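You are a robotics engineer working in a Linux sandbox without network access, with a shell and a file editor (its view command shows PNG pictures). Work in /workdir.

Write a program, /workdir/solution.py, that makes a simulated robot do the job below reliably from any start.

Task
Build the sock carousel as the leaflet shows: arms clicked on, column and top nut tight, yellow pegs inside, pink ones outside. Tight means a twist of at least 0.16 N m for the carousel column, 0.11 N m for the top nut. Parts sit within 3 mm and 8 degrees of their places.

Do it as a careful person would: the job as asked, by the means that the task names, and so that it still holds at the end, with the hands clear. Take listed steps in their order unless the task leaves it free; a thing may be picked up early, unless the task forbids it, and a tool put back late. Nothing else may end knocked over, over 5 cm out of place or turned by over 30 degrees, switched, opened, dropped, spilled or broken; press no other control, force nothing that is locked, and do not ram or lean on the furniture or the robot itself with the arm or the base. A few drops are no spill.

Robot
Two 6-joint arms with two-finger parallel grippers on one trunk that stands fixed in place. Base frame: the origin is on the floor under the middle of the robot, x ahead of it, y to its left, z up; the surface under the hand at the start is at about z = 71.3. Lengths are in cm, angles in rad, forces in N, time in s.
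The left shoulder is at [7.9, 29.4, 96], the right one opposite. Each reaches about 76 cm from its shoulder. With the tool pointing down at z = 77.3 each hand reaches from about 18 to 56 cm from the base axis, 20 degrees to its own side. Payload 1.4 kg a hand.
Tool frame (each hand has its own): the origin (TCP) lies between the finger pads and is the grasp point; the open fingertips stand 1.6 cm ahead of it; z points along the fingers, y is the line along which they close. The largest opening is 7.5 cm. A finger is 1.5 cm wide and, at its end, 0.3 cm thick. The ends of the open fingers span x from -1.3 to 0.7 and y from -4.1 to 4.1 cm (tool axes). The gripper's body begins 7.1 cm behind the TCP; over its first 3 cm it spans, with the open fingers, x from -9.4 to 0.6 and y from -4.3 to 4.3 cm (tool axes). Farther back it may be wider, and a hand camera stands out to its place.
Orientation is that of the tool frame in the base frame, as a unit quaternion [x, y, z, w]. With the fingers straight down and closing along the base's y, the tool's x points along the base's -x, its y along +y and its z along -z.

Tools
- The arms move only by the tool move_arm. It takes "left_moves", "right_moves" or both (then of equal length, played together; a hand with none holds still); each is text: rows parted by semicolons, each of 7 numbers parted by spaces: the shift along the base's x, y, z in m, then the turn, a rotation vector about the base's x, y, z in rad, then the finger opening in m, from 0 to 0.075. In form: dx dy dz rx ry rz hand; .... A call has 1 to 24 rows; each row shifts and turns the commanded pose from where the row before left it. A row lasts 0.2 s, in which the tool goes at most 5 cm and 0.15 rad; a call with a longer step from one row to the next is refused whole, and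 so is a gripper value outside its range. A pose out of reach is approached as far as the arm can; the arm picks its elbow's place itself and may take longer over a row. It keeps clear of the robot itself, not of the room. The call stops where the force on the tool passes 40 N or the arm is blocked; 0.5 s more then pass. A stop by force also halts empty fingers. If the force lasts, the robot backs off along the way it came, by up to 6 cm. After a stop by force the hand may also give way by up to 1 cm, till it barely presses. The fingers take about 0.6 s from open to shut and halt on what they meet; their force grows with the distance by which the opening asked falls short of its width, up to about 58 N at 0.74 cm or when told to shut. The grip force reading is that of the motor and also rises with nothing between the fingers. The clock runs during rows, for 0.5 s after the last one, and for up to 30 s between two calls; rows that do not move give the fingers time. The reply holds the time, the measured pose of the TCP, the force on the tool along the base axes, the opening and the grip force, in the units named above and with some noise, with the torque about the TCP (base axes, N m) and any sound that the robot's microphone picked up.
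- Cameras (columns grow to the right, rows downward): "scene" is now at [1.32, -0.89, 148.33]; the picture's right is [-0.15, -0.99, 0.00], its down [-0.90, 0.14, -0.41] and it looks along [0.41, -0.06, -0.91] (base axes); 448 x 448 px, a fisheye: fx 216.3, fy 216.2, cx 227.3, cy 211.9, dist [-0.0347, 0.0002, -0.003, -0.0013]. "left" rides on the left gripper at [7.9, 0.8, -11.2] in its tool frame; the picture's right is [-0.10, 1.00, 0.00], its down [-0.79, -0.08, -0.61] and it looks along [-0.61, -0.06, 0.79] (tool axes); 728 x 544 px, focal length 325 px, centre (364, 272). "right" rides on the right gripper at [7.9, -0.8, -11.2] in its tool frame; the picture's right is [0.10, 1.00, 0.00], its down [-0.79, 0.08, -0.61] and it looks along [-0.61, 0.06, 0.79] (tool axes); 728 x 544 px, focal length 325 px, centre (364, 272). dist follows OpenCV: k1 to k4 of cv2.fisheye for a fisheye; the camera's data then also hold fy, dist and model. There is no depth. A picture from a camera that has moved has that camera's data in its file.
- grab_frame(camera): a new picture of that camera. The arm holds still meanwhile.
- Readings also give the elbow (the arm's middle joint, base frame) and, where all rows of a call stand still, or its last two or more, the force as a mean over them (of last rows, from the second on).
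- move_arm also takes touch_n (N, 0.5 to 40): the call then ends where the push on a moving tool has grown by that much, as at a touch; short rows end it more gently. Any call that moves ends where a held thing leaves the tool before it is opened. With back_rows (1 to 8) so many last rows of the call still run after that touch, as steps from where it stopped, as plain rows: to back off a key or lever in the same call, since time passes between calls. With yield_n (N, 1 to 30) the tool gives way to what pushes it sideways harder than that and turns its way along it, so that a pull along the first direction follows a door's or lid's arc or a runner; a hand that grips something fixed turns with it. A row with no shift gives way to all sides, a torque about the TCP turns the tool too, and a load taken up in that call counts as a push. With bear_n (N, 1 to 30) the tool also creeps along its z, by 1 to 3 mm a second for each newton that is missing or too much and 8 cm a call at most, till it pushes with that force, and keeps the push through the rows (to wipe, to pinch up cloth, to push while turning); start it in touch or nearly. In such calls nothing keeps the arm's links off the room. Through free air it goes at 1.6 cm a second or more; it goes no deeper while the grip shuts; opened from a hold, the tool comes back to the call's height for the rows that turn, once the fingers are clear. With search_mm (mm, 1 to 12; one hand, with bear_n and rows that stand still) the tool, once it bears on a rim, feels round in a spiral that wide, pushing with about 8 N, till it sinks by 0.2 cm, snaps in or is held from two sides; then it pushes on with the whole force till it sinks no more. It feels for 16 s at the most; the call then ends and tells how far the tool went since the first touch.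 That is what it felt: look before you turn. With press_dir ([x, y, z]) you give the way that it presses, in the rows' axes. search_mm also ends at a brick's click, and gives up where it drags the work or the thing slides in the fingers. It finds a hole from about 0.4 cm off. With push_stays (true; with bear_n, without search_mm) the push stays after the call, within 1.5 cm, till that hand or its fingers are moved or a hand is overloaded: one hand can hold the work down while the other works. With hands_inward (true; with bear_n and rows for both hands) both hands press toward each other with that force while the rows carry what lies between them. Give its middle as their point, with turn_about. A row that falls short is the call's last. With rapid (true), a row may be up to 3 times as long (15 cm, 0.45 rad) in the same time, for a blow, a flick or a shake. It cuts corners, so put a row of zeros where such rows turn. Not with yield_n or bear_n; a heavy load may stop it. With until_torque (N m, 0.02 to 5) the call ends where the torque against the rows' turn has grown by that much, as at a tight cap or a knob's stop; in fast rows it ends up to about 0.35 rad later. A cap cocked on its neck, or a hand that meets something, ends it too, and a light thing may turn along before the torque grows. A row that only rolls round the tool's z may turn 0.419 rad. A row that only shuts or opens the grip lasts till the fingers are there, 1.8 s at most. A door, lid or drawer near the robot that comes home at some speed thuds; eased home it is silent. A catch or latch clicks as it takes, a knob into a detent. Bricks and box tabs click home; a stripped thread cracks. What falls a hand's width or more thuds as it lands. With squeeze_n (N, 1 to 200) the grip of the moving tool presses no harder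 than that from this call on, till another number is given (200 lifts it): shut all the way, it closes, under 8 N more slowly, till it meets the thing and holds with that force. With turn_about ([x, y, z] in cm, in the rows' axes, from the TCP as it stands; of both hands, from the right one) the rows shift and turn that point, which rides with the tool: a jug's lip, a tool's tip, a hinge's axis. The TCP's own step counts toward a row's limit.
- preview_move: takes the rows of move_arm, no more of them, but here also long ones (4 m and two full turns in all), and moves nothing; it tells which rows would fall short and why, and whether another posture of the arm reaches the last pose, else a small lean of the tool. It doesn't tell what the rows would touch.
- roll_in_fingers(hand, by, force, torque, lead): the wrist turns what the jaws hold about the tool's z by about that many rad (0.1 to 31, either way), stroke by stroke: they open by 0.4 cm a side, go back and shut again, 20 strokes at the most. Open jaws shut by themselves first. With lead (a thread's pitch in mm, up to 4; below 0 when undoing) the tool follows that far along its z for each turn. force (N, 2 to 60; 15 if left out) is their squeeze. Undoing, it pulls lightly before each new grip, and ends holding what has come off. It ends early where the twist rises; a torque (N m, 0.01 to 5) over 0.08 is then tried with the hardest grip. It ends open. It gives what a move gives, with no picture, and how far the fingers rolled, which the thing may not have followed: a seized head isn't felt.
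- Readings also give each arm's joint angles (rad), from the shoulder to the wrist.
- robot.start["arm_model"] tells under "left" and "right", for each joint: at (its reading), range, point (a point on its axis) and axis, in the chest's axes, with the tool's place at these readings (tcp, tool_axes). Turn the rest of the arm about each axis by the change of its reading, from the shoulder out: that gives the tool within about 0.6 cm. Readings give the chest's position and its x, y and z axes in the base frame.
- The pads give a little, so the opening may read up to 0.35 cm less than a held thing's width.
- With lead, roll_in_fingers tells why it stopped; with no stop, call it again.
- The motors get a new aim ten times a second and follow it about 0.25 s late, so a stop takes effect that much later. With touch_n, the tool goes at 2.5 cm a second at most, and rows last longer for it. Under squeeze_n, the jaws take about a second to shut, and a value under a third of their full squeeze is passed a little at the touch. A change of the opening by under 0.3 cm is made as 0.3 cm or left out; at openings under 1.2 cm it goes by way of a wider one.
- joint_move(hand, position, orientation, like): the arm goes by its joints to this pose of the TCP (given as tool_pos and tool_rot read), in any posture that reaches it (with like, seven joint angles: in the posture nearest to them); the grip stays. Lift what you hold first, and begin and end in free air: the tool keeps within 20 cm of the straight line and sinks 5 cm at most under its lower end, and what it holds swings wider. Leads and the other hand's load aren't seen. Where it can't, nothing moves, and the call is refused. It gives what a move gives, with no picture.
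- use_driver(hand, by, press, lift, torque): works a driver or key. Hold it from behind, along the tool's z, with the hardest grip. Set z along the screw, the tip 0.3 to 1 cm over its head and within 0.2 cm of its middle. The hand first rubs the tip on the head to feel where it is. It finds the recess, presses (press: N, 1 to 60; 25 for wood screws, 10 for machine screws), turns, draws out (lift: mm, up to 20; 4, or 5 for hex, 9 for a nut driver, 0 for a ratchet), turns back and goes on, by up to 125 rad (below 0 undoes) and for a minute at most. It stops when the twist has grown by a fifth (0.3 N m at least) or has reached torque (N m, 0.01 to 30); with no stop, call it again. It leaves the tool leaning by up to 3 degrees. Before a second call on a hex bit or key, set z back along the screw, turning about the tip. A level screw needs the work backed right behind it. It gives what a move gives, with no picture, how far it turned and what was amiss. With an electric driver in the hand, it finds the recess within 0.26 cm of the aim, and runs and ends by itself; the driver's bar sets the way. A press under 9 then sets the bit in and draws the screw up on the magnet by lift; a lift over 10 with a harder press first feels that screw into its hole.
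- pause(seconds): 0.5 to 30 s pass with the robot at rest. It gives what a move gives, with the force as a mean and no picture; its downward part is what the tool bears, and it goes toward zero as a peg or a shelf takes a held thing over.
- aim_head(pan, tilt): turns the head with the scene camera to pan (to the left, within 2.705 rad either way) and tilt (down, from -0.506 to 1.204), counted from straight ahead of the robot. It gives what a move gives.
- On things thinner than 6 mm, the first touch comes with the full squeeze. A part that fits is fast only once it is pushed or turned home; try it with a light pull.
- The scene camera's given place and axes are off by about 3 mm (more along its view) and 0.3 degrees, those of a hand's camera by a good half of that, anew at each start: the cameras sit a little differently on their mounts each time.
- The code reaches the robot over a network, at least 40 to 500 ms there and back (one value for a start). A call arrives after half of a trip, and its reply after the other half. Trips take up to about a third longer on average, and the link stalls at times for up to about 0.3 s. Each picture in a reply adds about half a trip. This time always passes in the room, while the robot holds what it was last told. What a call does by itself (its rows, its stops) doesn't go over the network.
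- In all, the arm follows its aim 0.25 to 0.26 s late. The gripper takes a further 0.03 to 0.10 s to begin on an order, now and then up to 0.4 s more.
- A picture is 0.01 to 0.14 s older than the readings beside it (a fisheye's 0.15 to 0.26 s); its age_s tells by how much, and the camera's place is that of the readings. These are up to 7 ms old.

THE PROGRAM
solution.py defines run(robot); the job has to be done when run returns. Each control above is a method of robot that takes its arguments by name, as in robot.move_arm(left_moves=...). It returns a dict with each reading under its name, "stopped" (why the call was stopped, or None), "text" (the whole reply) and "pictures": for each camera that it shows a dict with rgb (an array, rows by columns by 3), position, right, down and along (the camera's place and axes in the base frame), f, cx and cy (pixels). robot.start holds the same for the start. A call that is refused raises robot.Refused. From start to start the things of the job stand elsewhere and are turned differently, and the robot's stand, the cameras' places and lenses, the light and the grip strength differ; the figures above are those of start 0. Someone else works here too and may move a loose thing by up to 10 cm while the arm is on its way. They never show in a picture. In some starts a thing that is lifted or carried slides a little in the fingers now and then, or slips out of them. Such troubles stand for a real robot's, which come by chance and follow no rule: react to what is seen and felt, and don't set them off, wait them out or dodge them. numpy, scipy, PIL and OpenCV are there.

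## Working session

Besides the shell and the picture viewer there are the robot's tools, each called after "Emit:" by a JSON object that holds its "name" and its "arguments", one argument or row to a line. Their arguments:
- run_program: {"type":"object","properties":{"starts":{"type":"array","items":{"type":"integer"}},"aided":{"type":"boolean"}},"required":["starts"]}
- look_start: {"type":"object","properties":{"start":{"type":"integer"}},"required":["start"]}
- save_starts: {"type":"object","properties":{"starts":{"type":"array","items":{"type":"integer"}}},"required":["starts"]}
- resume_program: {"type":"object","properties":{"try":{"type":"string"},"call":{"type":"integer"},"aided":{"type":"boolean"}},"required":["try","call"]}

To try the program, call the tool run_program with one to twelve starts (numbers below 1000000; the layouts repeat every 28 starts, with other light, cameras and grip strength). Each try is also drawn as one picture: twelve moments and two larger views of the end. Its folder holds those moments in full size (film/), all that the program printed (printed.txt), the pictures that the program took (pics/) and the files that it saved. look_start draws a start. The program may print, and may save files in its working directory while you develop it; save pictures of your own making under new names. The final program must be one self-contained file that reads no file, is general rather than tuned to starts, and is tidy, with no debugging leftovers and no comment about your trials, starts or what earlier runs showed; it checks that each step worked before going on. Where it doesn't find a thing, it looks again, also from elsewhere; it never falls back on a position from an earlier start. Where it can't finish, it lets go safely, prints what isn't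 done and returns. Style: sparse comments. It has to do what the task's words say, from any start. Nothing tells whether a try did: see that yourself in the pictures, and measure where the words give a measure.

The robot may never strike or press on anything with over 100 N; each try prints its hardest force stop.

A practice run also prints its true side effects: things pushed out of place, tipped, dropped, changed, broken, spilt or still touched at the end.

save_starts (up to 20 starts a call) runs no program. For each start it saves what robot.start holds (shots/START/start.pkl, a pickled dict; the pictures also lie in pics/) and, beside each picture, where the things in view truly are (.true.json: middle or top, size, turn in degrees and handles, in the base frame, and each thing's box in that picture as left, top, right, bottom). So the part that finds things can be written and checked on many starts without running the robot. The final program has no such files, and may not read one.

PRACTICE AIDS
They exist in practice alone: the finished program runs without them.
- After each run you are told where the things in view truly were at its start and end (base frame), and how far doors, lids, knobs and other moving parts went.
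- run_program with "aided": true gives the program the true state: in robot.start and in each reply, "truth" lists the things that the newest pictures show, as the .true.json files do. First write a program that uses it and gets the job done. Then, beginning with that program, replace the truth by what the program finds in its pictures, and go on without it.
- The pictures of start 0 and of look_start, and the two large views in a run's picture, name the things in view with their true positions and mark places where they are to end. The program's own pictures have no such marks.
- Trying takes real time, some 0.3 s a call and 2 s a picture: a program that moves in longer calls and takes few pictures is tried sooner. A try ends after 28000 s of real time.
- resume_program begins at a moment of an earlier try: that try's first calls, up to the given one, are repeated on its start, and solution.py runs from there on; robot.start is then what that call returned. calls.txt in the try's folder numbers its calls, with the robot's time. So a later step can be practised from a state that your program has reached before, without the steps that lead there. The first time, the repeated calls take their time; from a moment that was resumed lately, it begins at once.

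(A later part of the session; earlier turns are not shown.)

```bash
cd /workdir; cat dev/src/c_vision.py
```

```text
# ---------------------------------------------------------------- pictures

def finger_shape(side):
    def level(back, front, thickness, z):
        return oblong((front - back) / 2, thickness / 2, z, (front + back) / 2, side * thickness / 2)
    return (Shape().solid(level(-2.2, 0.6, 0.6, 0), level(-0.7, 0.45, 0.3, 1.6))
            .solid(level(-4.0, 0.65, 1.3, -2), level(-2.2, 0.6, 0.6, 0))
            .solid(level(-6.3, 0.7, 2.6, -4), level(-4.0, 0.65, 1.3, -2))
            .solid(level(-10, 0.7, 2.6, -8), level(-10, 0.7, 2.6, -5.3), level(-6.3, 0.7, 2.6, -4)))


FINGERS = {side: finger_shape(side) for side in (-1, 1)}
PALM = Shape().solid(oblong(5.5, 5, -12, -4.8), oblong(5.5, 5, -5.7, -4.8))


def camera_pose(shot):
    frame = pose(shot['position'])
    u, _, v = np.linalg.svd(np.array([shot['right'], shot['down'], shot['along']]).T)
    frame[:3, :3] = u @ v
    return frame


def grow(mask, pixels):
    size = 2 * abs(int(pixels)) + 1
    kernel = cv2.getStructuringElement(cv2.MORPH_ELLIPSE, (size, size))
    return (cv2.dilate if pixels > 0 else cv2.erode)(mask.astype(np.uint8), kernel) > 0


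class Picture:
    """A pinhole picture with its colour masks. free tells where none of the covers is in the way."""

    def __init__(self, rgb, camera, focal, centre, grey):
        self.rgb, self.camera, self.focal, self.centre = rgb.astype(np.float32), camera, focal, np.array(centre)
        self.size = np.array(rgb.shape[1::-1])
        smooth = cv2.GaussianBlur(self.rgb, (0, 0), 0.8) * (grey.mean() / grey) + 3
        red, blue = np.log(smooth[..., 0] / smooth[..., 1]), np.log(smooth[..., 2] / smooth[..., 1])
        light = smooth.mean(2)
        table = (red < -0.1) & (red > -0.33) & (blue > 0.03)
        self.light = np.median(light[table]) if table.mean() > 0.02 else 2 * grey.mean()
        self.masks = {'table': table, 'teal': red < -0.42, 'pink': (red > 0.17) & (blue > 0.02),
                      'yellow': (blue < -0.3) & (blue + 2.2 * red < -0.2),
                      'wood': (red > 0.12) & (blue < -0.18) & (blue + 2.2 * red > -0.2),
                      'white': (np.abs(red) < 0.085) & (np.abs(blue) < 0.09) & (light > 0.8 * self.light)}
        self.free = np.ones(table.shape, bool)
        self.covers, self.view = [], None

    @property
    def eye(self):
        return self.camera[:3, 3]

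    def project(self, points):
        local = (points - self.eye) @ self.camera[:3, :3]
        return local[..., :2] / np.maximum(local[..., 2:], 0.5) * self.focal + self.centre

    def depth(self, points):
        return (points - self.eye) @ self.camera[:3, 2]

    def cast(self, pixel, height):
        ray = self.camera[:3, :3] @ np.r_[(pixel - self.centre) / self.focal, 1]
        return self.eye + ray * (height - self.eye[2]) / min(ray[2], -1e-3)

    def shows(self, points, skip=None):
        pixels = self.project(points)
        shown = ((pixels >= 4) & (pixels < self.size - 4)).all(-1) & (self.depth(points) > 2)
        doubtful = np.flatnonzero(shown)[~self.free[tuple(pixels[shown].astype(int).T[::-1])]]
        for shape, frame, margin in self.covers:
            if len(doubtful) and shape is not skip:
                back = inverse(frame)
                shown[doubtful] &= ~shape.hides(carry(back, points[doubtful]), point(back, self.eye), margin)
        return shown

    def draw(self, shape, frame, corner=(0, 0), size=None, scale=1.0, holes=False):
        """The outline of a shape, filled, in a window of the picture."""
        mask = np.zeros(tuple(self.size if size is None else size)[::-1], np.uint8)

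        def fill(points, value):
            pixels = (self.project(carry(frame, points)) - corner + 0.5) * scale - 0.5
            cv2.fillConvexPoly(mask, cv2.convexHull(np.int32(pixels.clip(-5000, 5000) * 16)), value, cv2.LINE_8, 4)
        for solid in shape.solids:
            fill(solid, 1)
        for rim, facing in shape.holes if holes else ():
            if (self.eye - point(frame, rim[0])) @ frame[:3, :3] @ facing > 0:
                fill(rim, 0)
        return mask > 0

    def window(self, shape, frame, margin):
        pixels = self.project(carry(frame, shape.corners)).clip(-300, self.size + 300)
        corner = np.floor(pixels.min(0) - margin).astype(int)
        return corner, np.ceil(pixels.max(0) + margin).astype(int) - corner

    def cover(self, shape, frame, margin):
        self.covers.append((shape, frame, margin))
        self.free &= ~grow(self.draw(shape, frame), 1 + margin * self.focal / 10)

    def cover_hand(self, tool, opening):
        self.cover(PALM, tool, 0.2)
        for side, finger in FINGERS.items():
            self.cover(finger, tool @ pose(side * opening / 2 * Y), 0.13)


def crop(image, corner, size):
    return cv2.warpAffine(image.astype(np.float32), np.float32([[1, 0, -corner[0]], [0, 1, -corner[1]]]),
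                          (int(size[0]), int(size[1])), flags=cv2.INTER_NEAREST)


def find_edges(picture, pixels, normals, reach):
    """Distance along each normal to the nearest strong edge, and its strength."""
    steps = np.arange(-reach - 2, reach + 2.01, 0.5)
    along = np.c_[-normals[:, 1], normals[:, 0]]
    profile = 0
    for side in (-1, 0, 1):
        at = np.float32(pixels[:, None] + steps[:, None] * normals[:, None] + side * along[:, None])
        profile = profile + cv2.remap(picture.rgb, at[..., 0], at[..., 1], cv2.INTER_LINEAR) / 3
    rise, steps = length(profile[:, 4:] - profile[:, :-4]) * 95 / picture.light, steps[2:-2]
    peak = np.zeros_like(rise)
    peak[:, 1:-1] = (rise[:, 1:-1] >= rise[:, :-2]) & (rise[:, 1:-1] > rise[:, 2:])
    best = (rise * peak * np.exp(-0.8 * (steps / reach) ** 2)).argmax(1).clip(1, len(steps) - 2)
    rows = np.arange(len(best))
    a, b, c = (rise[rows, best + k] for k in (-1, 0, 1))
    return steps[best] + (0.25 * (a - c) / np.minimum(a - 2 * b + c, -1e-6)).clip(-0.5, 0.5), b * peak[rows, best]


def edge_rows(picture, shape, frame, reach):
    """For each visible edge point: its miss in pixels, how a nudge of the shape moves it, strength and share."""
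    eye = point(inverse(frame), picture.eye)
    points, directions, share = shape.edges(eye, 4 * length(eye - shape.middle) / picture.focal)
    points, directions = carry(frame, points), directions @ frame[:3, :3].T
    keep = picture.shows(points, shape)
    if keep.sum() < 6:
        return np.zeros(0), np.zeros((0, 6)), np.zeros(0), np.zeros(0)
    points, directions = points[keep], directions[keep]
    pixels = picture.project(points)
    along = unit(picture.project(points + 1e-3 * directions) - pixels)
    normals = np.c_[-along[:, 1], along[:, 0]]
    miss, strength = find_edges(picture, pixels, normals, reach)
    slope = np.c_[normals * picture.focal, -(normals * (pixels - picture.centre)).sum(1)]
    slope = slope / picture.depth(points)[:, None] @ picture.camera[:3, :3].T
    return miss, np.c_[slope, np.cross(points - frame[:3, 3], slope)], strength, share[keep]


def stiffness(spread, axes=np.eye(3)):
    return both(axes) @ np.diag(1.0 / np.square(spread)) @ both(axes).T


@dataclass
class Fit:
    """frame with the information and pull of the edges about it, and the share of edges that were met."""
    frame: np.ndarray
    information: np.ndarray
    pull: np.ndarray
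    met: float
    count: float


def fit(pictures, shape, start, prior, centre=None, reaches=(5, 4, 3, 2, 2)):
    """Moves a shape from start until its edges lie on those of the pictures; prior holds it to centre."""
    frame, centre = start, start if centre is None else centre
    for reach in reaches:
        miss, rows, strength, share = map(np.concatenate, zip(*(edge_rows(p, shape, frame, reach) for p in pictures)))
        step, rest = np.zeros(6), miss
        for _ in range(4):
            weight = share * np.minimum(strength / 25, 1) ** 2 / (1 + (3 * rest / reach) ** 2) ** 2
            information, pull = rows.T @ (rows * weight[:, None]), rows.T @ (weight * miss)
            step = np.linalg.solve(information + prior, pull + prior @ gap(centre, frame))
            rest = miss - rows @ step
        frame = nudge(frame, step)
    met = (share * (np.abs(rest) < 0.9) * np.minimum(strength / 15, 1)).sum() / (share.sum() + 1)
    return Fit(frame, information, pull - information @ step, met, share.sum())


def coverage(picture, kind, frame):
    """Shares of the outline that are in view and of the right colour, and of its border that is so too or is table."""
    if picture.depth(carry(frame, kind.shape.corners)).min() < 2:
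        return 0, 0, 0, 0
    corner, size = picture.window(kind.shape, frame, 8)
    body = picture.draw(kind.shape, frame, corner, size)
    core = grow(picture.draw(kind.shape, frame, corner, size, holes=True), -1)
    border = grow(body, 5) & ~grow(body, 2)
    free, colour, table = (crop(m, corner, size) > 0
                           for m in (picture.free, picture.masks[kind.colour], picture.masks['table']))

    def share(mask, region):
        return (mask & region).sum() / (region.sum() + 1e-3)
    return share(free, body), share(colour, core & free), share(colour, border & free), share(table, border & free)


def match_outline(picture, kind, frames, evidence, reach):
    """Slides each pose's outline over the evidence; gives the best score and shift in pixels for each."""
    middle = picture.project(point(frames[0], kind.shape.middle))
    extent = max(np.abs(picture.project(carry(frame, kind.shape.corners)) - middle).max() for frame in frames[::2])
    scale = min(1.0, 30 / extent)
    half, reach = int(extent * scale) + 5, int(reach * scale) + 2
    corner = middle + 0.5 - (half + reach) / scale
    warp = np.float32([[scale, 0, (0.5 - corner[0]) * scale - 0.5], [0, scale, (0.5 - corner[1]) * scale - 0.5]])
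    patch = cv2.warpAffine(evidence, warp, (2 * (half + reach),) * 2)
    found = []
    for frame in frames:
        body = picture.draw(kind.shape, frame, corner + reach / scale, (2 * half, 2 * half), scale, holes=True)
        border = grow(body, 3) & ~body
        template = np.float32(body / (body.sum() + 1) - border / (border.sum() + 1))
        _, score, _, best = cv2.minMaxLoc(cv2.matchTemplate(patch, template, cv2.TM_CCORR))
        found.append((score, (np.array(best) - reach) / scale))
    return found


@dataclass
class Sighting:
    kind: Kind
    frame: np.ndarray
    fit: Fit
    score: float
    seen: float
    part: 'Part' = None


def lying_at(kind, rest, yaw, place):
    frame = kind.shape.on_table(about(Z, yaw) @ rest)
    return shifted(frame, (place - point(frame, kind.shape.middle)) * (X + Y))


def guesses(picture, kind, evidence, pixel, reach, area):
    for rest, turns, handicap in kind.rests:
        height = point(kind.shape.on_table(rest), kind.shape.middle)[2]
        place = picture.cast(pixel, height)
        if not kind.shape.radius + 1 < picture.depth(place) < 150:
            continue
        first = lying_at(kind, rest, 0, place)
        if not 0.3 < area / (picture.draw(kind.shape, first).sum() + 1) < 6:
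            continue
        frames = pose(place) @ about(Z, np.array(turns)) @ pose(-place) @ first
        found = match_outline(picture, kind, frames, evidence, reach)
        order = np.argsort([-score for score, _ in found])
        picks = list(order[:1])
        if kind in (ARM, COLUMN) and len(turns) > 1:
            picks.append((order[0] + len(turns) // 2) % len(turns))
        for k in order[:4] if kind is HUB else picks:
            if found[k][0] > 0.35:
                yield lying_at(kind, rest, turns[k], picture.cast(pixel + found[k][1], height)), handicap


def judge(picture, kind, guess, handicap, slack):
    result = fit([picture], kind.shape, guess, stiffness([1, 1, 0.03 + slack, *[0.005 + slack / 12] * 2, 0.3]))
    seen, inside, outside, table = coverage(picture, kind, result.frame)
    score = (inside - outside + result.met) / 2 - handicap - max(0, 0.25 - table) * 2 - max(0, 0.7 - seen)
    score -= 0.03 * ((result.frame[2, 3] - guess[2, 3]) / (0.1 + slack)) ** 2
    middle = point(result.frame, kind.shape.middle)
    place = picture.cast(picture.project(middle), point(guess, kind.shape.middle)[2])
    frame = about(Z, gap(result.frame, guess)[5]) @ guess
    return Sighting(kind, shifted(frame, place - point(frame, kind.shape.middle)), result, score, seen)


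def detect(picture, room, slack, kinds=KINDS):
    """The parts that rest on the table in a picture whose camera is known to within slack."""
    sightings = []
    for colour in dict.fromkeys(kind.colour for kind in kinds):
        mask = picture.masks[colour] & picture.free
        if colour == 'white':
            mask &= ~picture.draw(room.leaflet, room.frame)
        mask = grow(grow(grow(mask, 1), -2), 1)
        evidence = np.float32(mask) + 0.45 * (~picture.free | picture.masks['pink'] | picture.masks['yellow']) * ~mask
        evidence = cv2.GaussianBlur(np.float32(evidence), (0, 0), 0.7)
        for _ in range(3):
            count, labels, boxes, centres = cv2.connectedComponentsWithStats(np.uint8(mask))
            for k in range(1, count):
                area, blob = boxes[k, 4], labels == k
                if area < 50 or not room.holds(picture.cast(centres[k], TABLE + 1), -1.5 - 2 * slack):
                    continue
                options = [judge(picture, kind, guess, handicap, slack) for kind in kinds if kind.colour == colour
                           for guess, handicap in guesses(picture, kind, evidence, centres[k],
                                                          boxes[k, 2:4].max() / 2, area)]
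                best = max(options, key=lambda option: option.score, default=None)
                if best and best.score > 0.5 and room.holds(best.frame[:3, 3], -0.5 - 2 * slack):
                    sightings.append(best)
                    taken = grow(picture.draw(best.kind.shape, best.fit.frame), 3)
                    evidence[taken] = np.minimum(evidence[taken], 0.3)
                    blob &= taken
                mask &= ~blob
            mask = grow(grow(mask, -2), 2)
    return sightings


# ---------------------------------------------------------------- the room

def plan_view(shot, scale=6):
    """The fisheye's picture as a pinhole would take it that looks straight down."""
    fisheye = camera_pose(shot)
    eye = fisheye[:3, 3]
    xs, ys = np.meshgrid(np.arange(125, -5, -1 / scale), np.arange(70, -100, -1 / scale), indexing='ij')
    local = (np.dstack([xs, ys, np.full_like(xs, TABLE)]) - eye) @ fisheye[:3, :3]
    off_axis = np.arctan2(length(local[..., :2]), local[..., 2])
    bent = off_axis * (1 + sum(k * off_axis ** (2 * i + 2) for i, k in enumerate(shot['dist'])))
    at = np.float32(unit(local[..., :2]) * bent[..., None] * [shot['f'], shot['fy']]
                    + [shot['cx'] - 0.5, shot['cy'] - 0.5])
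    rgb = cv2.remap(shot['rgb'], at[..., 0], at[..., 1], cv2.INTER_CUBIC)
    camera = pose(eye)
    camera[:3, :3] = np.array([-Y, -X, -Z]).T
    colours = shot['rgb'].reshape(-1, 3).astype(float)
    grey = np.median(colours[colours.mean(1) > np.percentile(colours.mean(1), 70)], 0)
    return Picture(rgb, camera, scale * (eye[2] - TABLE), ((70 - eye[1]) * scale, (125 - eye[0]) * scale), grey)


def largest(mask):
    count, labels, boxes, _ = cv2.connectedComponentsWithStats(np.uint8(mask))
    if count < 2:
        raise Trouble('the table and the leaflet are not in view')
    return labels == 1 + boxes[1:, 4].argmax()


class Room:
    """The table and the leaflet. frame lies at the leaflet's front edge, with x toward the wall behind it."""

    def __init__(self, plan):
        def on_table(mask):
            rows, columns = np.nonzero(mask[::2, ::2])
            rays = np.c_[(2 * np.c_[columns, rows] - plan.centre) / plan.focal, np.ones(len(rows))]
            return plan.eye + rays @ plan.camera[:3, :3].T * (plan.eye[2] - TABLE)
        blue = cv2.blur(np.float32(plan.masks['table'] | plan.masks['teal']), (9, 9)) > 0.5
        top = largest(grow(grow(blue, -5), 5))
        points = on_table(top)
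        middle, sides, turn = cv2.minAreaRect(np.float32(points[:, :2]))
        angle = wrap(np.radians(turn) + PI / 2 * (sides[0] > sides[1]), PI)
        self.frame = pose([*middle, TABLE], angle * Z)
        paper = largest(grow(grow(grow(plan.masks['white'], 3) & ~top & self.inside(plan, top), -15), 12))
        sheet = carry(inverse(self.frame), on_table(paper))
        front = np.percentile(sheet[:, 0], 1) - 0.2
        edge = sheet[np.abs(sheet[:, 0] - front - 2.5) < 0.5, 1]
        self.frame = self.frame @ pose([front, (edge.min() + edge.max()) / 2, 0])
        self.half = (edge.max() - edge.min()) / 2
        local = carry(inverse(self.frame), points)
        self.low, self.high = np.percentile(local[:, :2], 0.1, 0), np.percentile(local[:, :2], 99.9, 0)
        self.leaflet = Shape().solid(oblong(10, self.half, 0, 10), oblong(0.3, self.half, 26.5, 19.6))

    @staticmethod
    def inside(plan, top):
        hull = np.zeros(top.shape, np.uint8)
        cv2.fillConvexPoly(hull, cv2.convexHull(cv2.findNonZero(np.uint8(top))), 1)
        return hull > 0

    def holds(self, points, margin):
        """Whether these places lie on the open table, at least margin from its rim and from the leaflet."""
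        local = (points - self.frame[:3, 3]) @ self.frame[:3, :2]
        within = ((local > self.low + margin) & (local < self.high - margin)).all(-1)
        return within & ((local[..., 0] < -margin) | (np.abs(local[..., 1]) > self.half + margin))


class Trouble(Exception):
    pass
```

```bash
cd /workdir; cat dev/src/d_arm.py dev/src/e_space.py
```

```text
# ---------------------------------------------------------------- the arms' geometry

UPPER_ARM, FOREARM, WRIST, SHOULDER_OFFSET, ELBOW_BEND = 26.4, 25.22, 7.44, 2.0, 0.2403
FLANGE = pose([4.4, 0, 16.6])
LINKS = pose([(0, 0, 0), (SHOULDER_OFFSET, 0, 0), (0, 0, UPPER_ARM), (0, 0, FOREARM), (0, 0, WRIST), (0, 0, 0)])
AXES = np.array([Z, Y, Y, Y, X, Z])
BENDS = np.array([0, 0, -ELBOW_BEND, ELBOW_BEND, 0, 0])
# mass in kg, the link that bears it and its place on that link
MASSES = [(1.3, 1, (0, 0, 13)), (0.9, 2, (0, 0, 13)), (0.4, 3, (0, 0, 4)), (0.4, 4, (0, 0, 3.5)), (0.7, 5, (1.8, 0, 9))]
# what the readings may be off by: joint zeros, shoulder's pose, camera's mount, flex per N m, play
ERROR_SPREAD = np.r_[[0.035] * 6, 0.8, 0.8, 0.8, 0.015, 0.015, 0.001, [0.17] * 3, [0.003] * 3,
                     1e-5, 0.002, 0.003, 0.008, 0.015, 1e-5, [0.001] * 6]
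USUAL_ERRORS = np.r_[np.zeros(18), 0, 0.0007, 0, 0.008, 0.008, 0, -0.0025, 0, 0, -0.0017, -0.0015, -0.0018]


def chain(joints):
    """The poses of the six links and of the tool, seen from the shoulder."""
    frames = [np.eye(4)]
    for k in range(6):
        frames.append(frames[-1] @ LINKS[k] @ about(AXES[k], joints[..., k] + BENDS[k]))
    return frames[1:] + [frames[-1] @ FLANGE]


def solve_chain(tool):
    """The joints that put the tool there; nan where it is out of reach."""
    wrist = point(tool, -FLANGE[:3, 3])
    swing = heading(wrist)
    local = spin(np.multiply.outer(-swing, Z)) @ tool[..., :3, :3]
    pitch = np.arctan2(local[..., 0, 2], local[..., 2, 2]) % (2 * PI)
    out = length(wrist[..., :2]) - SHOULDER_OFFSET - WRIST * np.sin(pitch)
    up = wrist[..., 2] - WRIST * np.cos(pitch)
    cosine = (out ** 2 + up ** 2 - UPPER_ARM ** 2 - FOREARM ** 2) / (2 * UPPER_ARM * FOREARM)
    elbow = np.arccos(np.where(np.abs(cosine) < 1, cosine, np.nan))
    lift = np.arctan2(out, up) - np.arctan2(FOREARM * np.sin(elbow), UPPER_ARM + FOREARM * np.cos(elbow))
    return np.stack([swing, lift, elbow + ELBOW_BEND, pitch - lift - elbow - ELBOW_BEND,
                     np.arcsin(-local[..., 1, 2].clip(-1, 1)), np.arctan2(local[..., 1, 0], local[..., 1, 1])], -1)


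def weight_torques(joints):
    links, torques = chain(joints), np.zeros_like(joints)
    for mass, bearer, place in MASSES:
        centre = point(links[bearer], place)
        for k in range(bearer + 1):
            moment = np.cross(centre - links[k][..., :3, 3], -0.0981 * mass * Z)
            torques[..., k] += (moment * (links[k][..., :3, :3] @ AXES[k])).sum(-1)
    return torques


def read_pose(reply, name):
    return pose(reply[name + '_tool_pos'], Rotation.from_quat(reply[name + '_tool_rot']).as_rotvec())


class Linkage:
    """One arm: where its readings put the tool, and where the tool truly is by the errors learnt so far."""

    def __init__(self, name, start):
        model = start['arm_model'][name]
        self.name, self.side = name, model['axis'][0][2]
        self.shoulder = pose(np.round(start['chest position'], 1) + [*model['point'][0][:2], 0])
        self.low, self.high = np.sort([self.from_reading(ends) for ends in np.array(model['range']).T], 0)
        self.low[2] = 0.42
        self.mount = inverse(read_pose(start, name)) @ camera_pose(start['pictures'][name])
        self.errors = USUAL_ERRORS.copy()

    def from_reading(self, reading):
        return (np.delete(reading, 2) - [0, 0, 0, 0, PI / 2, 0]) * [self.side, 1, 1, 1, self.side, self.side]

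    def to_reading(self, joints):
        return np.insert(joints * [self.side, 1, 1, 1, self.side, self.side] + [0, 0, 0, 0, PI / 2, 0], 2, 0)

    def read_tool(self, joints):
        return self.shoulder @ chain(joints)[-1]

    def read_joints(self, tool):
        return solve_chain(inverse(self.shoulder) @ tool)

    def base(self, errors):
        return self.shoulder @ pose(errors[..., 6:9], errors[..., 9:12])

    def play(self, lag, errors=None):
        return (self.errors if errors is None else errors)[..., 24:] * np.tanh(lag / 0.003)

    def bias(self, joints, lag, errors):
        return errors[..., :6] + errors[..., 18:24] * weight_torques(joints) + self.play(lag, errors)

    def links(self, joints, lag=0.0, errors=None):
        errors = self.errors if errors is None else errors
        base = self.base(errors)
        return [base @ frame for frame in chain(joints + self.bias(joints, lag, errors))]

    def tool(self, joints):
        return self.links(joints)[-1]

    def lens(self, errors=None):
        errors = self.errors if errors is None else errors
        return self.mount @ pose(errors[..., 12:15], errors[..., 15:18])

    def camera(self, joints, lag=0.0, errors=None):
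        return self.links(joints, lag, errors)[-1] @ self.lens(errors)

    def joints_for(self, tool):
        true = solve_chain(inverse(self.base(self.errors)) @ tool)
        return true - self.bias(np.nan_to_num(true) - self.errors[:6], 0.0, self.errors)

    def leeway(self, joints):
        """How far the nearest joint is from its limit."""
        return np.nan_to_num(np.minimum(joints - self.low, self.high - joints).min(-1), nan=-1)


# ---------------------------------------------------------------- the map

@dataclass(eq=False)
class Part:
    kind: Kind
    frame: np.ndarray
    merit: float = 0.0
    seen_at: int = 0
    looks: int = 0
    rest: np.ndarray = None

    @property
    def middle(self):
        return point(self.frame, self.kind.shape.middle)

    @property
    def upright(self):
        return self.frame[2, 2] > 0.97


@dataclass
class View:
    """What one picture told: (part, its pose seen from the camera, the information on that) for each part."""
    arm: Linkage
    joints: np.ndarray
    lag: np.ndarray
    camera: np.ndarray
    notes: list = field(default_factory=list)


def measurement(picture, sighting, part):
    axes, result = both(picture.camera[:3, :3]), sighting.fit
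    spread = np.linalg.inv(result.information + stiffness([3, 3, 3, 0.6, 0.6, 0.6]))
    frame = part.kind.like(nudge(result.frame, spread @ result.pull), part.frame)
    floor = np.diag(np.square([0.02, 0.02, 0.004 * picture.depth(part.middle), 0.01, 0.01, 0.01]))
    return part, inverse(picture.camera) @ frame, np.linalg.inv(axes.T @ spread @ axes + floor)


class Map:
    """The loose things on the table. Seeing them from many postures also reveals the arms' errors."""

    def __init__(self, room, arms):
        self.room, self.arms, self.parts, self.views, self.clock = room, arms, [], [], 0

    def of(self, kind):
        return [part for part in self.parts if part.kind is kind]

    def common_shift(self, sightings, slack):
        offers = [(part.middle - point(s.frame, s.kind.shape.middle), k)
                  for k, s in enumerate(sightings) for part in self.of(s.kind)]
        offers = [(shift * (X + Y), k) for shift, k in offers if length(shift) < 5 * slack]

        def support(shift):
            near = [(k, length(other - shift)) for other, k in offers]
            return sum(max(np.exp(-d * d / 2) for j, d in near if j == k) for k in {k for k, _ in near})
        return max([np.zeros(3)] + [shift for shift, _ in offers], key=lambda s: support(s) - 0.1 * length(s))

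    def absorb(self, picture, sightings, slack):
        self.clock += 1
        shift = self.common_shift(sightings, slack) if slack > 0.5 else np.zeros(3)
        if slack <= 0.5:
            self.parts = [part for part in self.parts if not self.is_gone(picture, part)]
        news = []
        for sighting in sightings:
            frame, kind = shifted(sighting.frame, shift), sighting.kind
            middle = point(frame, kind.shape.middle)
            depth = picture.depth(middle)
            merit = sighting.score * min(1, sighting.seen + 0.1) * min(1, 25 / depth) ** 0.5
            same = [part for part in self.of(kind)
                    if part.seen_at < self.clock and self.agrees(part, frame, slack + 0.02 * depth)]
            sighting.part = min(same, key=lambda other: length(other.middle - middle), default=None)
            if sighting.part:
                sighting.part.merit, sighting.part.seen_at = max(sighting.part.merit, merit), self.clock
            else:
                news.append((sighting, Part(kind, frame, merit, self.clock, rest=frame)))
        for sighting, part in news:
            rivals = [other for other in self.parts if self.clash(picture, part, other, slack)]
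            sure = sighting.score > 0.75 and sighting.seen > 0.8 and part.merit > 0.6
            if all(other.seen_at < self.clock and (sure or part.merit > 0.9 * other.merit) for other in rivals):
                self.parts = [other for other in self.parts if other not in rivals] + [part]
                sighting.part = part
        for sighting in sightings:
            if sighting.part:
                sighting.part.looks += picture.view.arm is not None
                if sighting.score > 0.65 and (picture.view.arm is not None or sighting.kind not in PEGS.values()):
                    picture.view.notes.append(measurement(picture, sighting, sighting.part))
        if picture.view.notes:
            self.views.append(picture.view)

    def clash(self, picture, new, old, slack):
        """Whether the two would stand in each other's place, or are drawn from the same patch of the picture."""
        if length(new.middle - old.middle) > new.kind.shape.radius + old.kind.shape.radius + 3:
            return False
        outlines = [cv2.convexHull(np.float32(carry(p.frame, p.kind.shape.corners)[:, :2])) for p in (new, old)]
        if cv2.intersectConvexConvex(*outlines)[0] > 0.3 * min(map(cv2.contourArea, outlines)):
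            return True
        if new.kind.colour != old.kind.colour or old.seen_at == self.clock:
            return False
        a, b = (picture.draw(part.kind.shape, part.frame) for part in (new, old))
        return (a & b).sum() > 0.4 * min(a.sum(), b.sum()) or length(new.middle - old.middle) < 1.2 + 0.7 * slack

    @staticmethod
    def agrees(part, frame, slack):
        kind = part.kind
        step = gap(kind.like(frame, part.frame), part.frame)
        return (length(step[3:]) < 0.15 + 0.5 / kind.shape.radius
                and length(step[:3]) < 0.2 + 1.2 * slack + (part.looks < 2))

    @staticmethod
    def is_gone(picture, part):
        shape = part.kind.shape
        if not 2 + shape.radius < picture.depth(part.middle) < 45:
            return False
        body = picture.draw(shape, part.frame)
        shown = body & picture.free
        return (shown.sum() > max(60, 0.4 * body.sum()) and picture.masks['table'][shown].mean() > 0.6
                and picture.masks[part.kind.colour][shown].mean() < 0.3)

    def adjust(self, rounds=3):
        """Least squares over the arms' errors and the parts' poses, with each camera's own jitter folded in."""
        parts = list({note[0]: None for view in self.views for note in view.notes})
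        size = len(ERROR_SPREAD)
        slots = {arm: size * k + np.arange(size) for k, arm in enumerate(self.arms)}
        slots.update({part: size * len(self.arms) + 6 * k + np.arange(6) for k, part in enumerate(parts)})
        total = size * len(self.arms) + 6 * len(parts)
        for _ in range(rounds):
            normal, pull = np.zeros((total, total)), np.zeros(total)

            def add(index, rows, weight, miss):
                normal[np.ix_(index, index)] += rows.T @ weight @ rows
                pull[index] -= rows.T @ weight @ miss
            for arm in self.arms:
                add(slots[arm], np.eye(size), np.diag(ERROR_SPREAD ** -2.0), arm.errors - USUAL_ERRORS)
            for part in parts:
                give = 1 if part.upright else 5
                add(slots[part], np.eye(6), stiffness([30, 30, 0.02 * give, 0.005 * give, 0.005 * give, 3]),
                    gap(part.frame, part.rest))
            for view, camera, slopes in self.cameras():
                count = len(view.notes)
                frames = np.array([note[0].frame for note in view.notes])
                miss = gap(inverse(camera) @ frames, np.array([note[1] for note in view.notes])).ravel()
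                axes = both(camera[:3, :3]).T
                by_camera = -(axes @ lever(frames[:, :3, 3] - camera[:3, 3])).reshape(-1, 6)
                jitter = stiffness([0.06] * 3 + [0.0025] * 3 if view.arm else [0.4, 0.4, 0.7] + [0.006] * 3)
                trust = np.ones(count)
                for _ in range(3):
                    weight = np.zeros((count, 6, count, 6))
                    for k, note in enumerate(view.notes):
                        weight[k, :, k] = trust[k] * note[2]
                    weight = weight.reshape(6 * count, -1)
                    gain = np.linalg.solve(jitter + by_camera.T @ weight @ by_camera, by_camera.T @ weight)
                    rest = (miss - by_camera @ gain @ miss).reshape(-1, 6)
                    trust = np.array([1 / (1 + r @ note[2] @ r / 15) for r, note in zip(rest, view.notes)])
                rows, index = np.kron(np.eye(count), axes), np.concatenate([slots[note[0]] for note in view.notes])
                if view.arm:
                    rows, index = np.c_[rows, by_camera @ slopes], np.r_[index, slots[view.arm]]
                add(index, rows, weight - weight @ by_camera @ gain, miss)
            step = np.linalg.solve(normal, pull)
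            for arm in self.arms:
                arm.errors = arm.errors + step[slots[arm]]
            for part in parts:
                part.frame = nudge(part.frame, step[slots[part]])

    def cameras(self):
        for arm in [None] + self.arms:
            views = [view for view in self.views if view.arm is arm]
            if arm is None:
                yield from ((view, view.camera, None) for view in views)
            elif views:
                trials = arm.errors + np.vstack([np.zeros(len(ERROR_SPREAD)), 1e-5 * np.eye(len(ERROR_SPREAD))])
                joints, lags = (np.array([[getattr(view, key)] for view in views]) for key in ('joints', 'lag'))
                cameras = arm.camera(joints, lags, trials)
                slopes = np.swapaxes(gap(cameras[:, 1:], cameras[:, :1]), 1, 2) / 1e-5
                yield from zip(views, cameras[:, 0], slopes)

# ---------------------------------------------------------------- free space

def skin(solid, sides, spacing):
    """Points over the side faces of a lofted solid."""
    levels, points = solid.reshape(-1, sides, 3), []
    for low, high in zip(levels, levels[1:]):
        for outline in np.linspace(low, high, int(np.ceil(abs(high[0, 2] - low[0, 2]) / spacing)) + 1):
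            for a, b in zip(outline, np.roll(outline, -1, 0)):
                points.append(np.linspace(a, b, int(np.ceil(length(b - a) / spacing)), endpoint=False))
    points = np.vstack(points)
    return points[np.unique(np.round(points / (0.4 * spacing)), axis=0, return_index=True)[1]]


def cloud(shape, spacing):
    return np.vstack([skin(solid, (solid[:, 2] == solid[0, 2]).sum(), spacing) for solid in shape.solids])


def box_points(low, high, spacing):
    ticks = [np.linspace(a, b, int(np.ceil((b - a) / spacing)) + 1) for a, b in zip(low, high)]
    points = np.stack(np.meshgrid(*ticks), -1).reshape(-1, 3)
    return points[((points == low) | (points == high)).any(1)]


FINGER_POINTS = {side: np.vstack([skin(solid, 4, spacing) for solid, spacing in zip(finger.solids, (0.6, 0.8, 1.1, 1.6))])
                 for side, finger in FINGERS.items()}
BODY_POINTS = np.vstack([box_points((-10.3, -5, -8.6), (0.6, 5, -5.9), 1.7),
                         carry(pose([8.6, 0, -12], -0.66 * Y), box_points((-1.25, -2.1, -1.25), (1.25, 2.1, 1.25), 1.4)),
                         np.linspace((-1, 0, -13), (7, 0, -12), 6),
                         *[ring(3.2, z, 8) - 4.4 * X for z in (-11, -14, -17)]])
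MOTOR_POINTS = box_points((-10.5, -3.2, -4.5), (3.2, 3.2, 2.3), 3.5)
BALL = 4 * np.array([X, -X, Y, -Y, -Z])
MARGINS = (0.1, 0.3, 0.6, 1.0, 2.0)


def hand_points(opening, load=None):
    fingers = [points + side * opening / 2 * Y for side, points in FINGER_POINTS.items()]
    return np.vstack(fingers + [BODY_POINTS] + ([] if load is None else [load]))


class Heights:
    """The height of whatever stands on each spot, widened by each of MARGINS."""
    STEP, CORNER, SIZE = 0.2, np.array([-20.0, -95.0]), (600, 900)

    def __init__(self, ground, bodies=()):
        self.top = ground.copy()
        for shape, frame in bodies:
            for solid in shape.solids:
                points = carry(frame, solid)
                cells = (points[:, :2] - self.CORNER) / self.STEP
                low = np.floor(cells.min(0)).astype(int).clip(0, np.array(self.SIZE) - 1)
                patch = self.top[low[0]:int(cells[:, 0].max()) + 2, low[1]:int(cells[:, 1].max()) + 2]
                mask = np.zeros(patch.shape, np.uint8)
                if mask.size:
                    cv2.fillConvexPoly(mask, cv2.convexHull(np.int32((cells - low)[:, ::-1] * 16)), 1, cv2.LINE_8, 4)
                    patch[mask > 0] = np.maximum(patch[mask > 0], points[:, 2].max())
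        self.layers = np.array([cv2.dilate(self.top, cv2.getStructuringElement(
            cv2.MORPH_ELLIPSE, (2 * int(margin / self.STEP + 0.1) + 1,) * 2)) for margin in MARGINS])

    @classmethod
    def ground(cls, room, arms):
        spots = np.dstack(np.meshgrid(*map(np.arange, cls.SIZE), indexing='ij')) * cls.STEP + cls.CORNER
        local = (spots - room.frame[:2, 3]) @ room.frame[:2, :2]
        deep, across = local[..., 0], local[..., 1]
        top = np.where((deep < room.low[0] - 8) | (across > room.high[1] + 2), TABLE + 5, TABLE)
        leaning = (deep > -0.2) & (across > -room.half - 0.3)
        top[leaning] = np.maximum(top[leaning], TABLE + 0.3 + np.minimum(1.45 * deep[leaning], 30))
        top[(deep > room.high[0] - 0.5) | (across < room.low[1] + 0.5)] = 250
        top[(spots[..., 0] < 16.3) & (np.abs(spots[..., 1]) < 43.5)] = 86.5
        for arm in arms:
            top[length(spots - arm.shoulder[:2, 3]) < 6] = 100
        top[length(spots) < 7] = 250
        return np.float32(top)

    def clearance(self, points):
        """The largest of MARGINS by which a set of points keeps clear, or 0; over the last two axes."""
        cells = np.round((points[..., :2] - self.CORNER) / self.STEP).astype(int).clip(0, np.array(self.SIZE) - 1)
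        index, best = cells[..., 0] * self.SIZE[1] + cells[..., 1], np.zeros(points.shape[:-2])
        for margin, layer in zip(MARGINS, self.layers):
            top = layer.ravel()[index]
            need = np.where(top > TABLE, margin, min(margin, 0.1))
            best[(points[..., 2] > top + need).all(-1)] = margin
        return best

    def arm_clearance(self, arm, joints, points):
        links = arm.links(np.nan_to_num(joints))
        limbs = [carry(links[3], BALL)] + [point(links[2], share * FOREARM * Z)[..., None, :] + BALL for share in (0.4, 0.7)]
        every = np.concatenate([carry(links[-1], points), carry(links[4], MOTOR_POINTS)] + limbs, -2)
        return self.clearance(every) * (arm.leeway(joints) > 0)


# ---------------------------------------------------------------- ways to hold a part

@dataclass
class Grips:
    """Tool poses in a part's frame, with the width held and the lean away from straight above."""
    frames: np.ndarray
    widths: np.ndarray
    leans: np.ndarray
    costs: np.ndarray

    def __getitem__(self, index):
        return Grips(self.frames[index], self.widths[index], self.leans[index], self.costs[index])

    def __add__(self, other):
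        return Grips(*map(np.concatenate, zip(vars(self).values(), vars(other).values())))


def pinches(place, width, leans, floor=-9.0, pad=(-0.2, 0, 0.7), turn=0.0, cost=0.0):
    """Grips that put a spot of the pads on place; the fingertips stay above floor."""
    leans = np.radians(leans)
    frames = pose(place, turn * Z) @ about(Y, PI - leans) @ pose(-np.array(pad))
    frames[:, 2, 3] += np.maximum(0, floor - carry(frames, FINGERS[1].solids[0])[..., 2].min(1))
    return Grips(frames, np.full(len(leans), width), leans, cost + 0.5 * leans ** 2)


def variants(kind, frame):
    """The poses that are the same to a gripper."""
    return frame @ about(Z, yaws(1 if kind is ARM else 2 if kind in PEGS.values() else 36, 2 * PI))


FLAT_LEANS = [-30, -15, 0, 10, 20, 30, 40, 46, 52, 57]
STEEP_LEANS = [-90, -75, -60, -50, -40, -30, -15, 0, 10, 20, 30, 40, 50, 60, 68, 75, 90]
COLUMN_GRIP = pinches((0, 0, 7.0), 2.64, [0], pad=(0, 0, 0.8))
GRIPS = {COLUMN: COLUMN_GRIP + pinches((0, 0, 5.5), 2.64, [lean for lean in STEEP_LEANS if abs(lean) > 25],
                                       pad=(-0.4, 0, 0.6)),
         HUB: pinches((0, 0, 0.5), 5.8, FLAT_LEANS, 0.2),
         NUT: pinches((0, 0, 1.0), 2.6, FLAT_LEANS, 0.5),
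         ARM: (pinches((PIN_HOLE + 0.2, 0, 0.5), 1.8, FLAT_LEANS, 0.2)
               + pinches((PIN_HOLE + 0.8, 0, 0.5), 1.8, FLAT_LEANS, 0.2, turn=PI, cost=0.5)),
         **{kind: pinches((0, 0, 4.7), 1.38, STEEP_LEANS) for kind in PEGS.values()}}


@dataclass
class Move:
    """Carrying a part with one grip from source to target; final unless it is only set down for a new grip."""
    cost: float
    hand: 'Hand'
    grip: Grips
    source: np.ndarray
    target: np.ndarray
    final: bool
```

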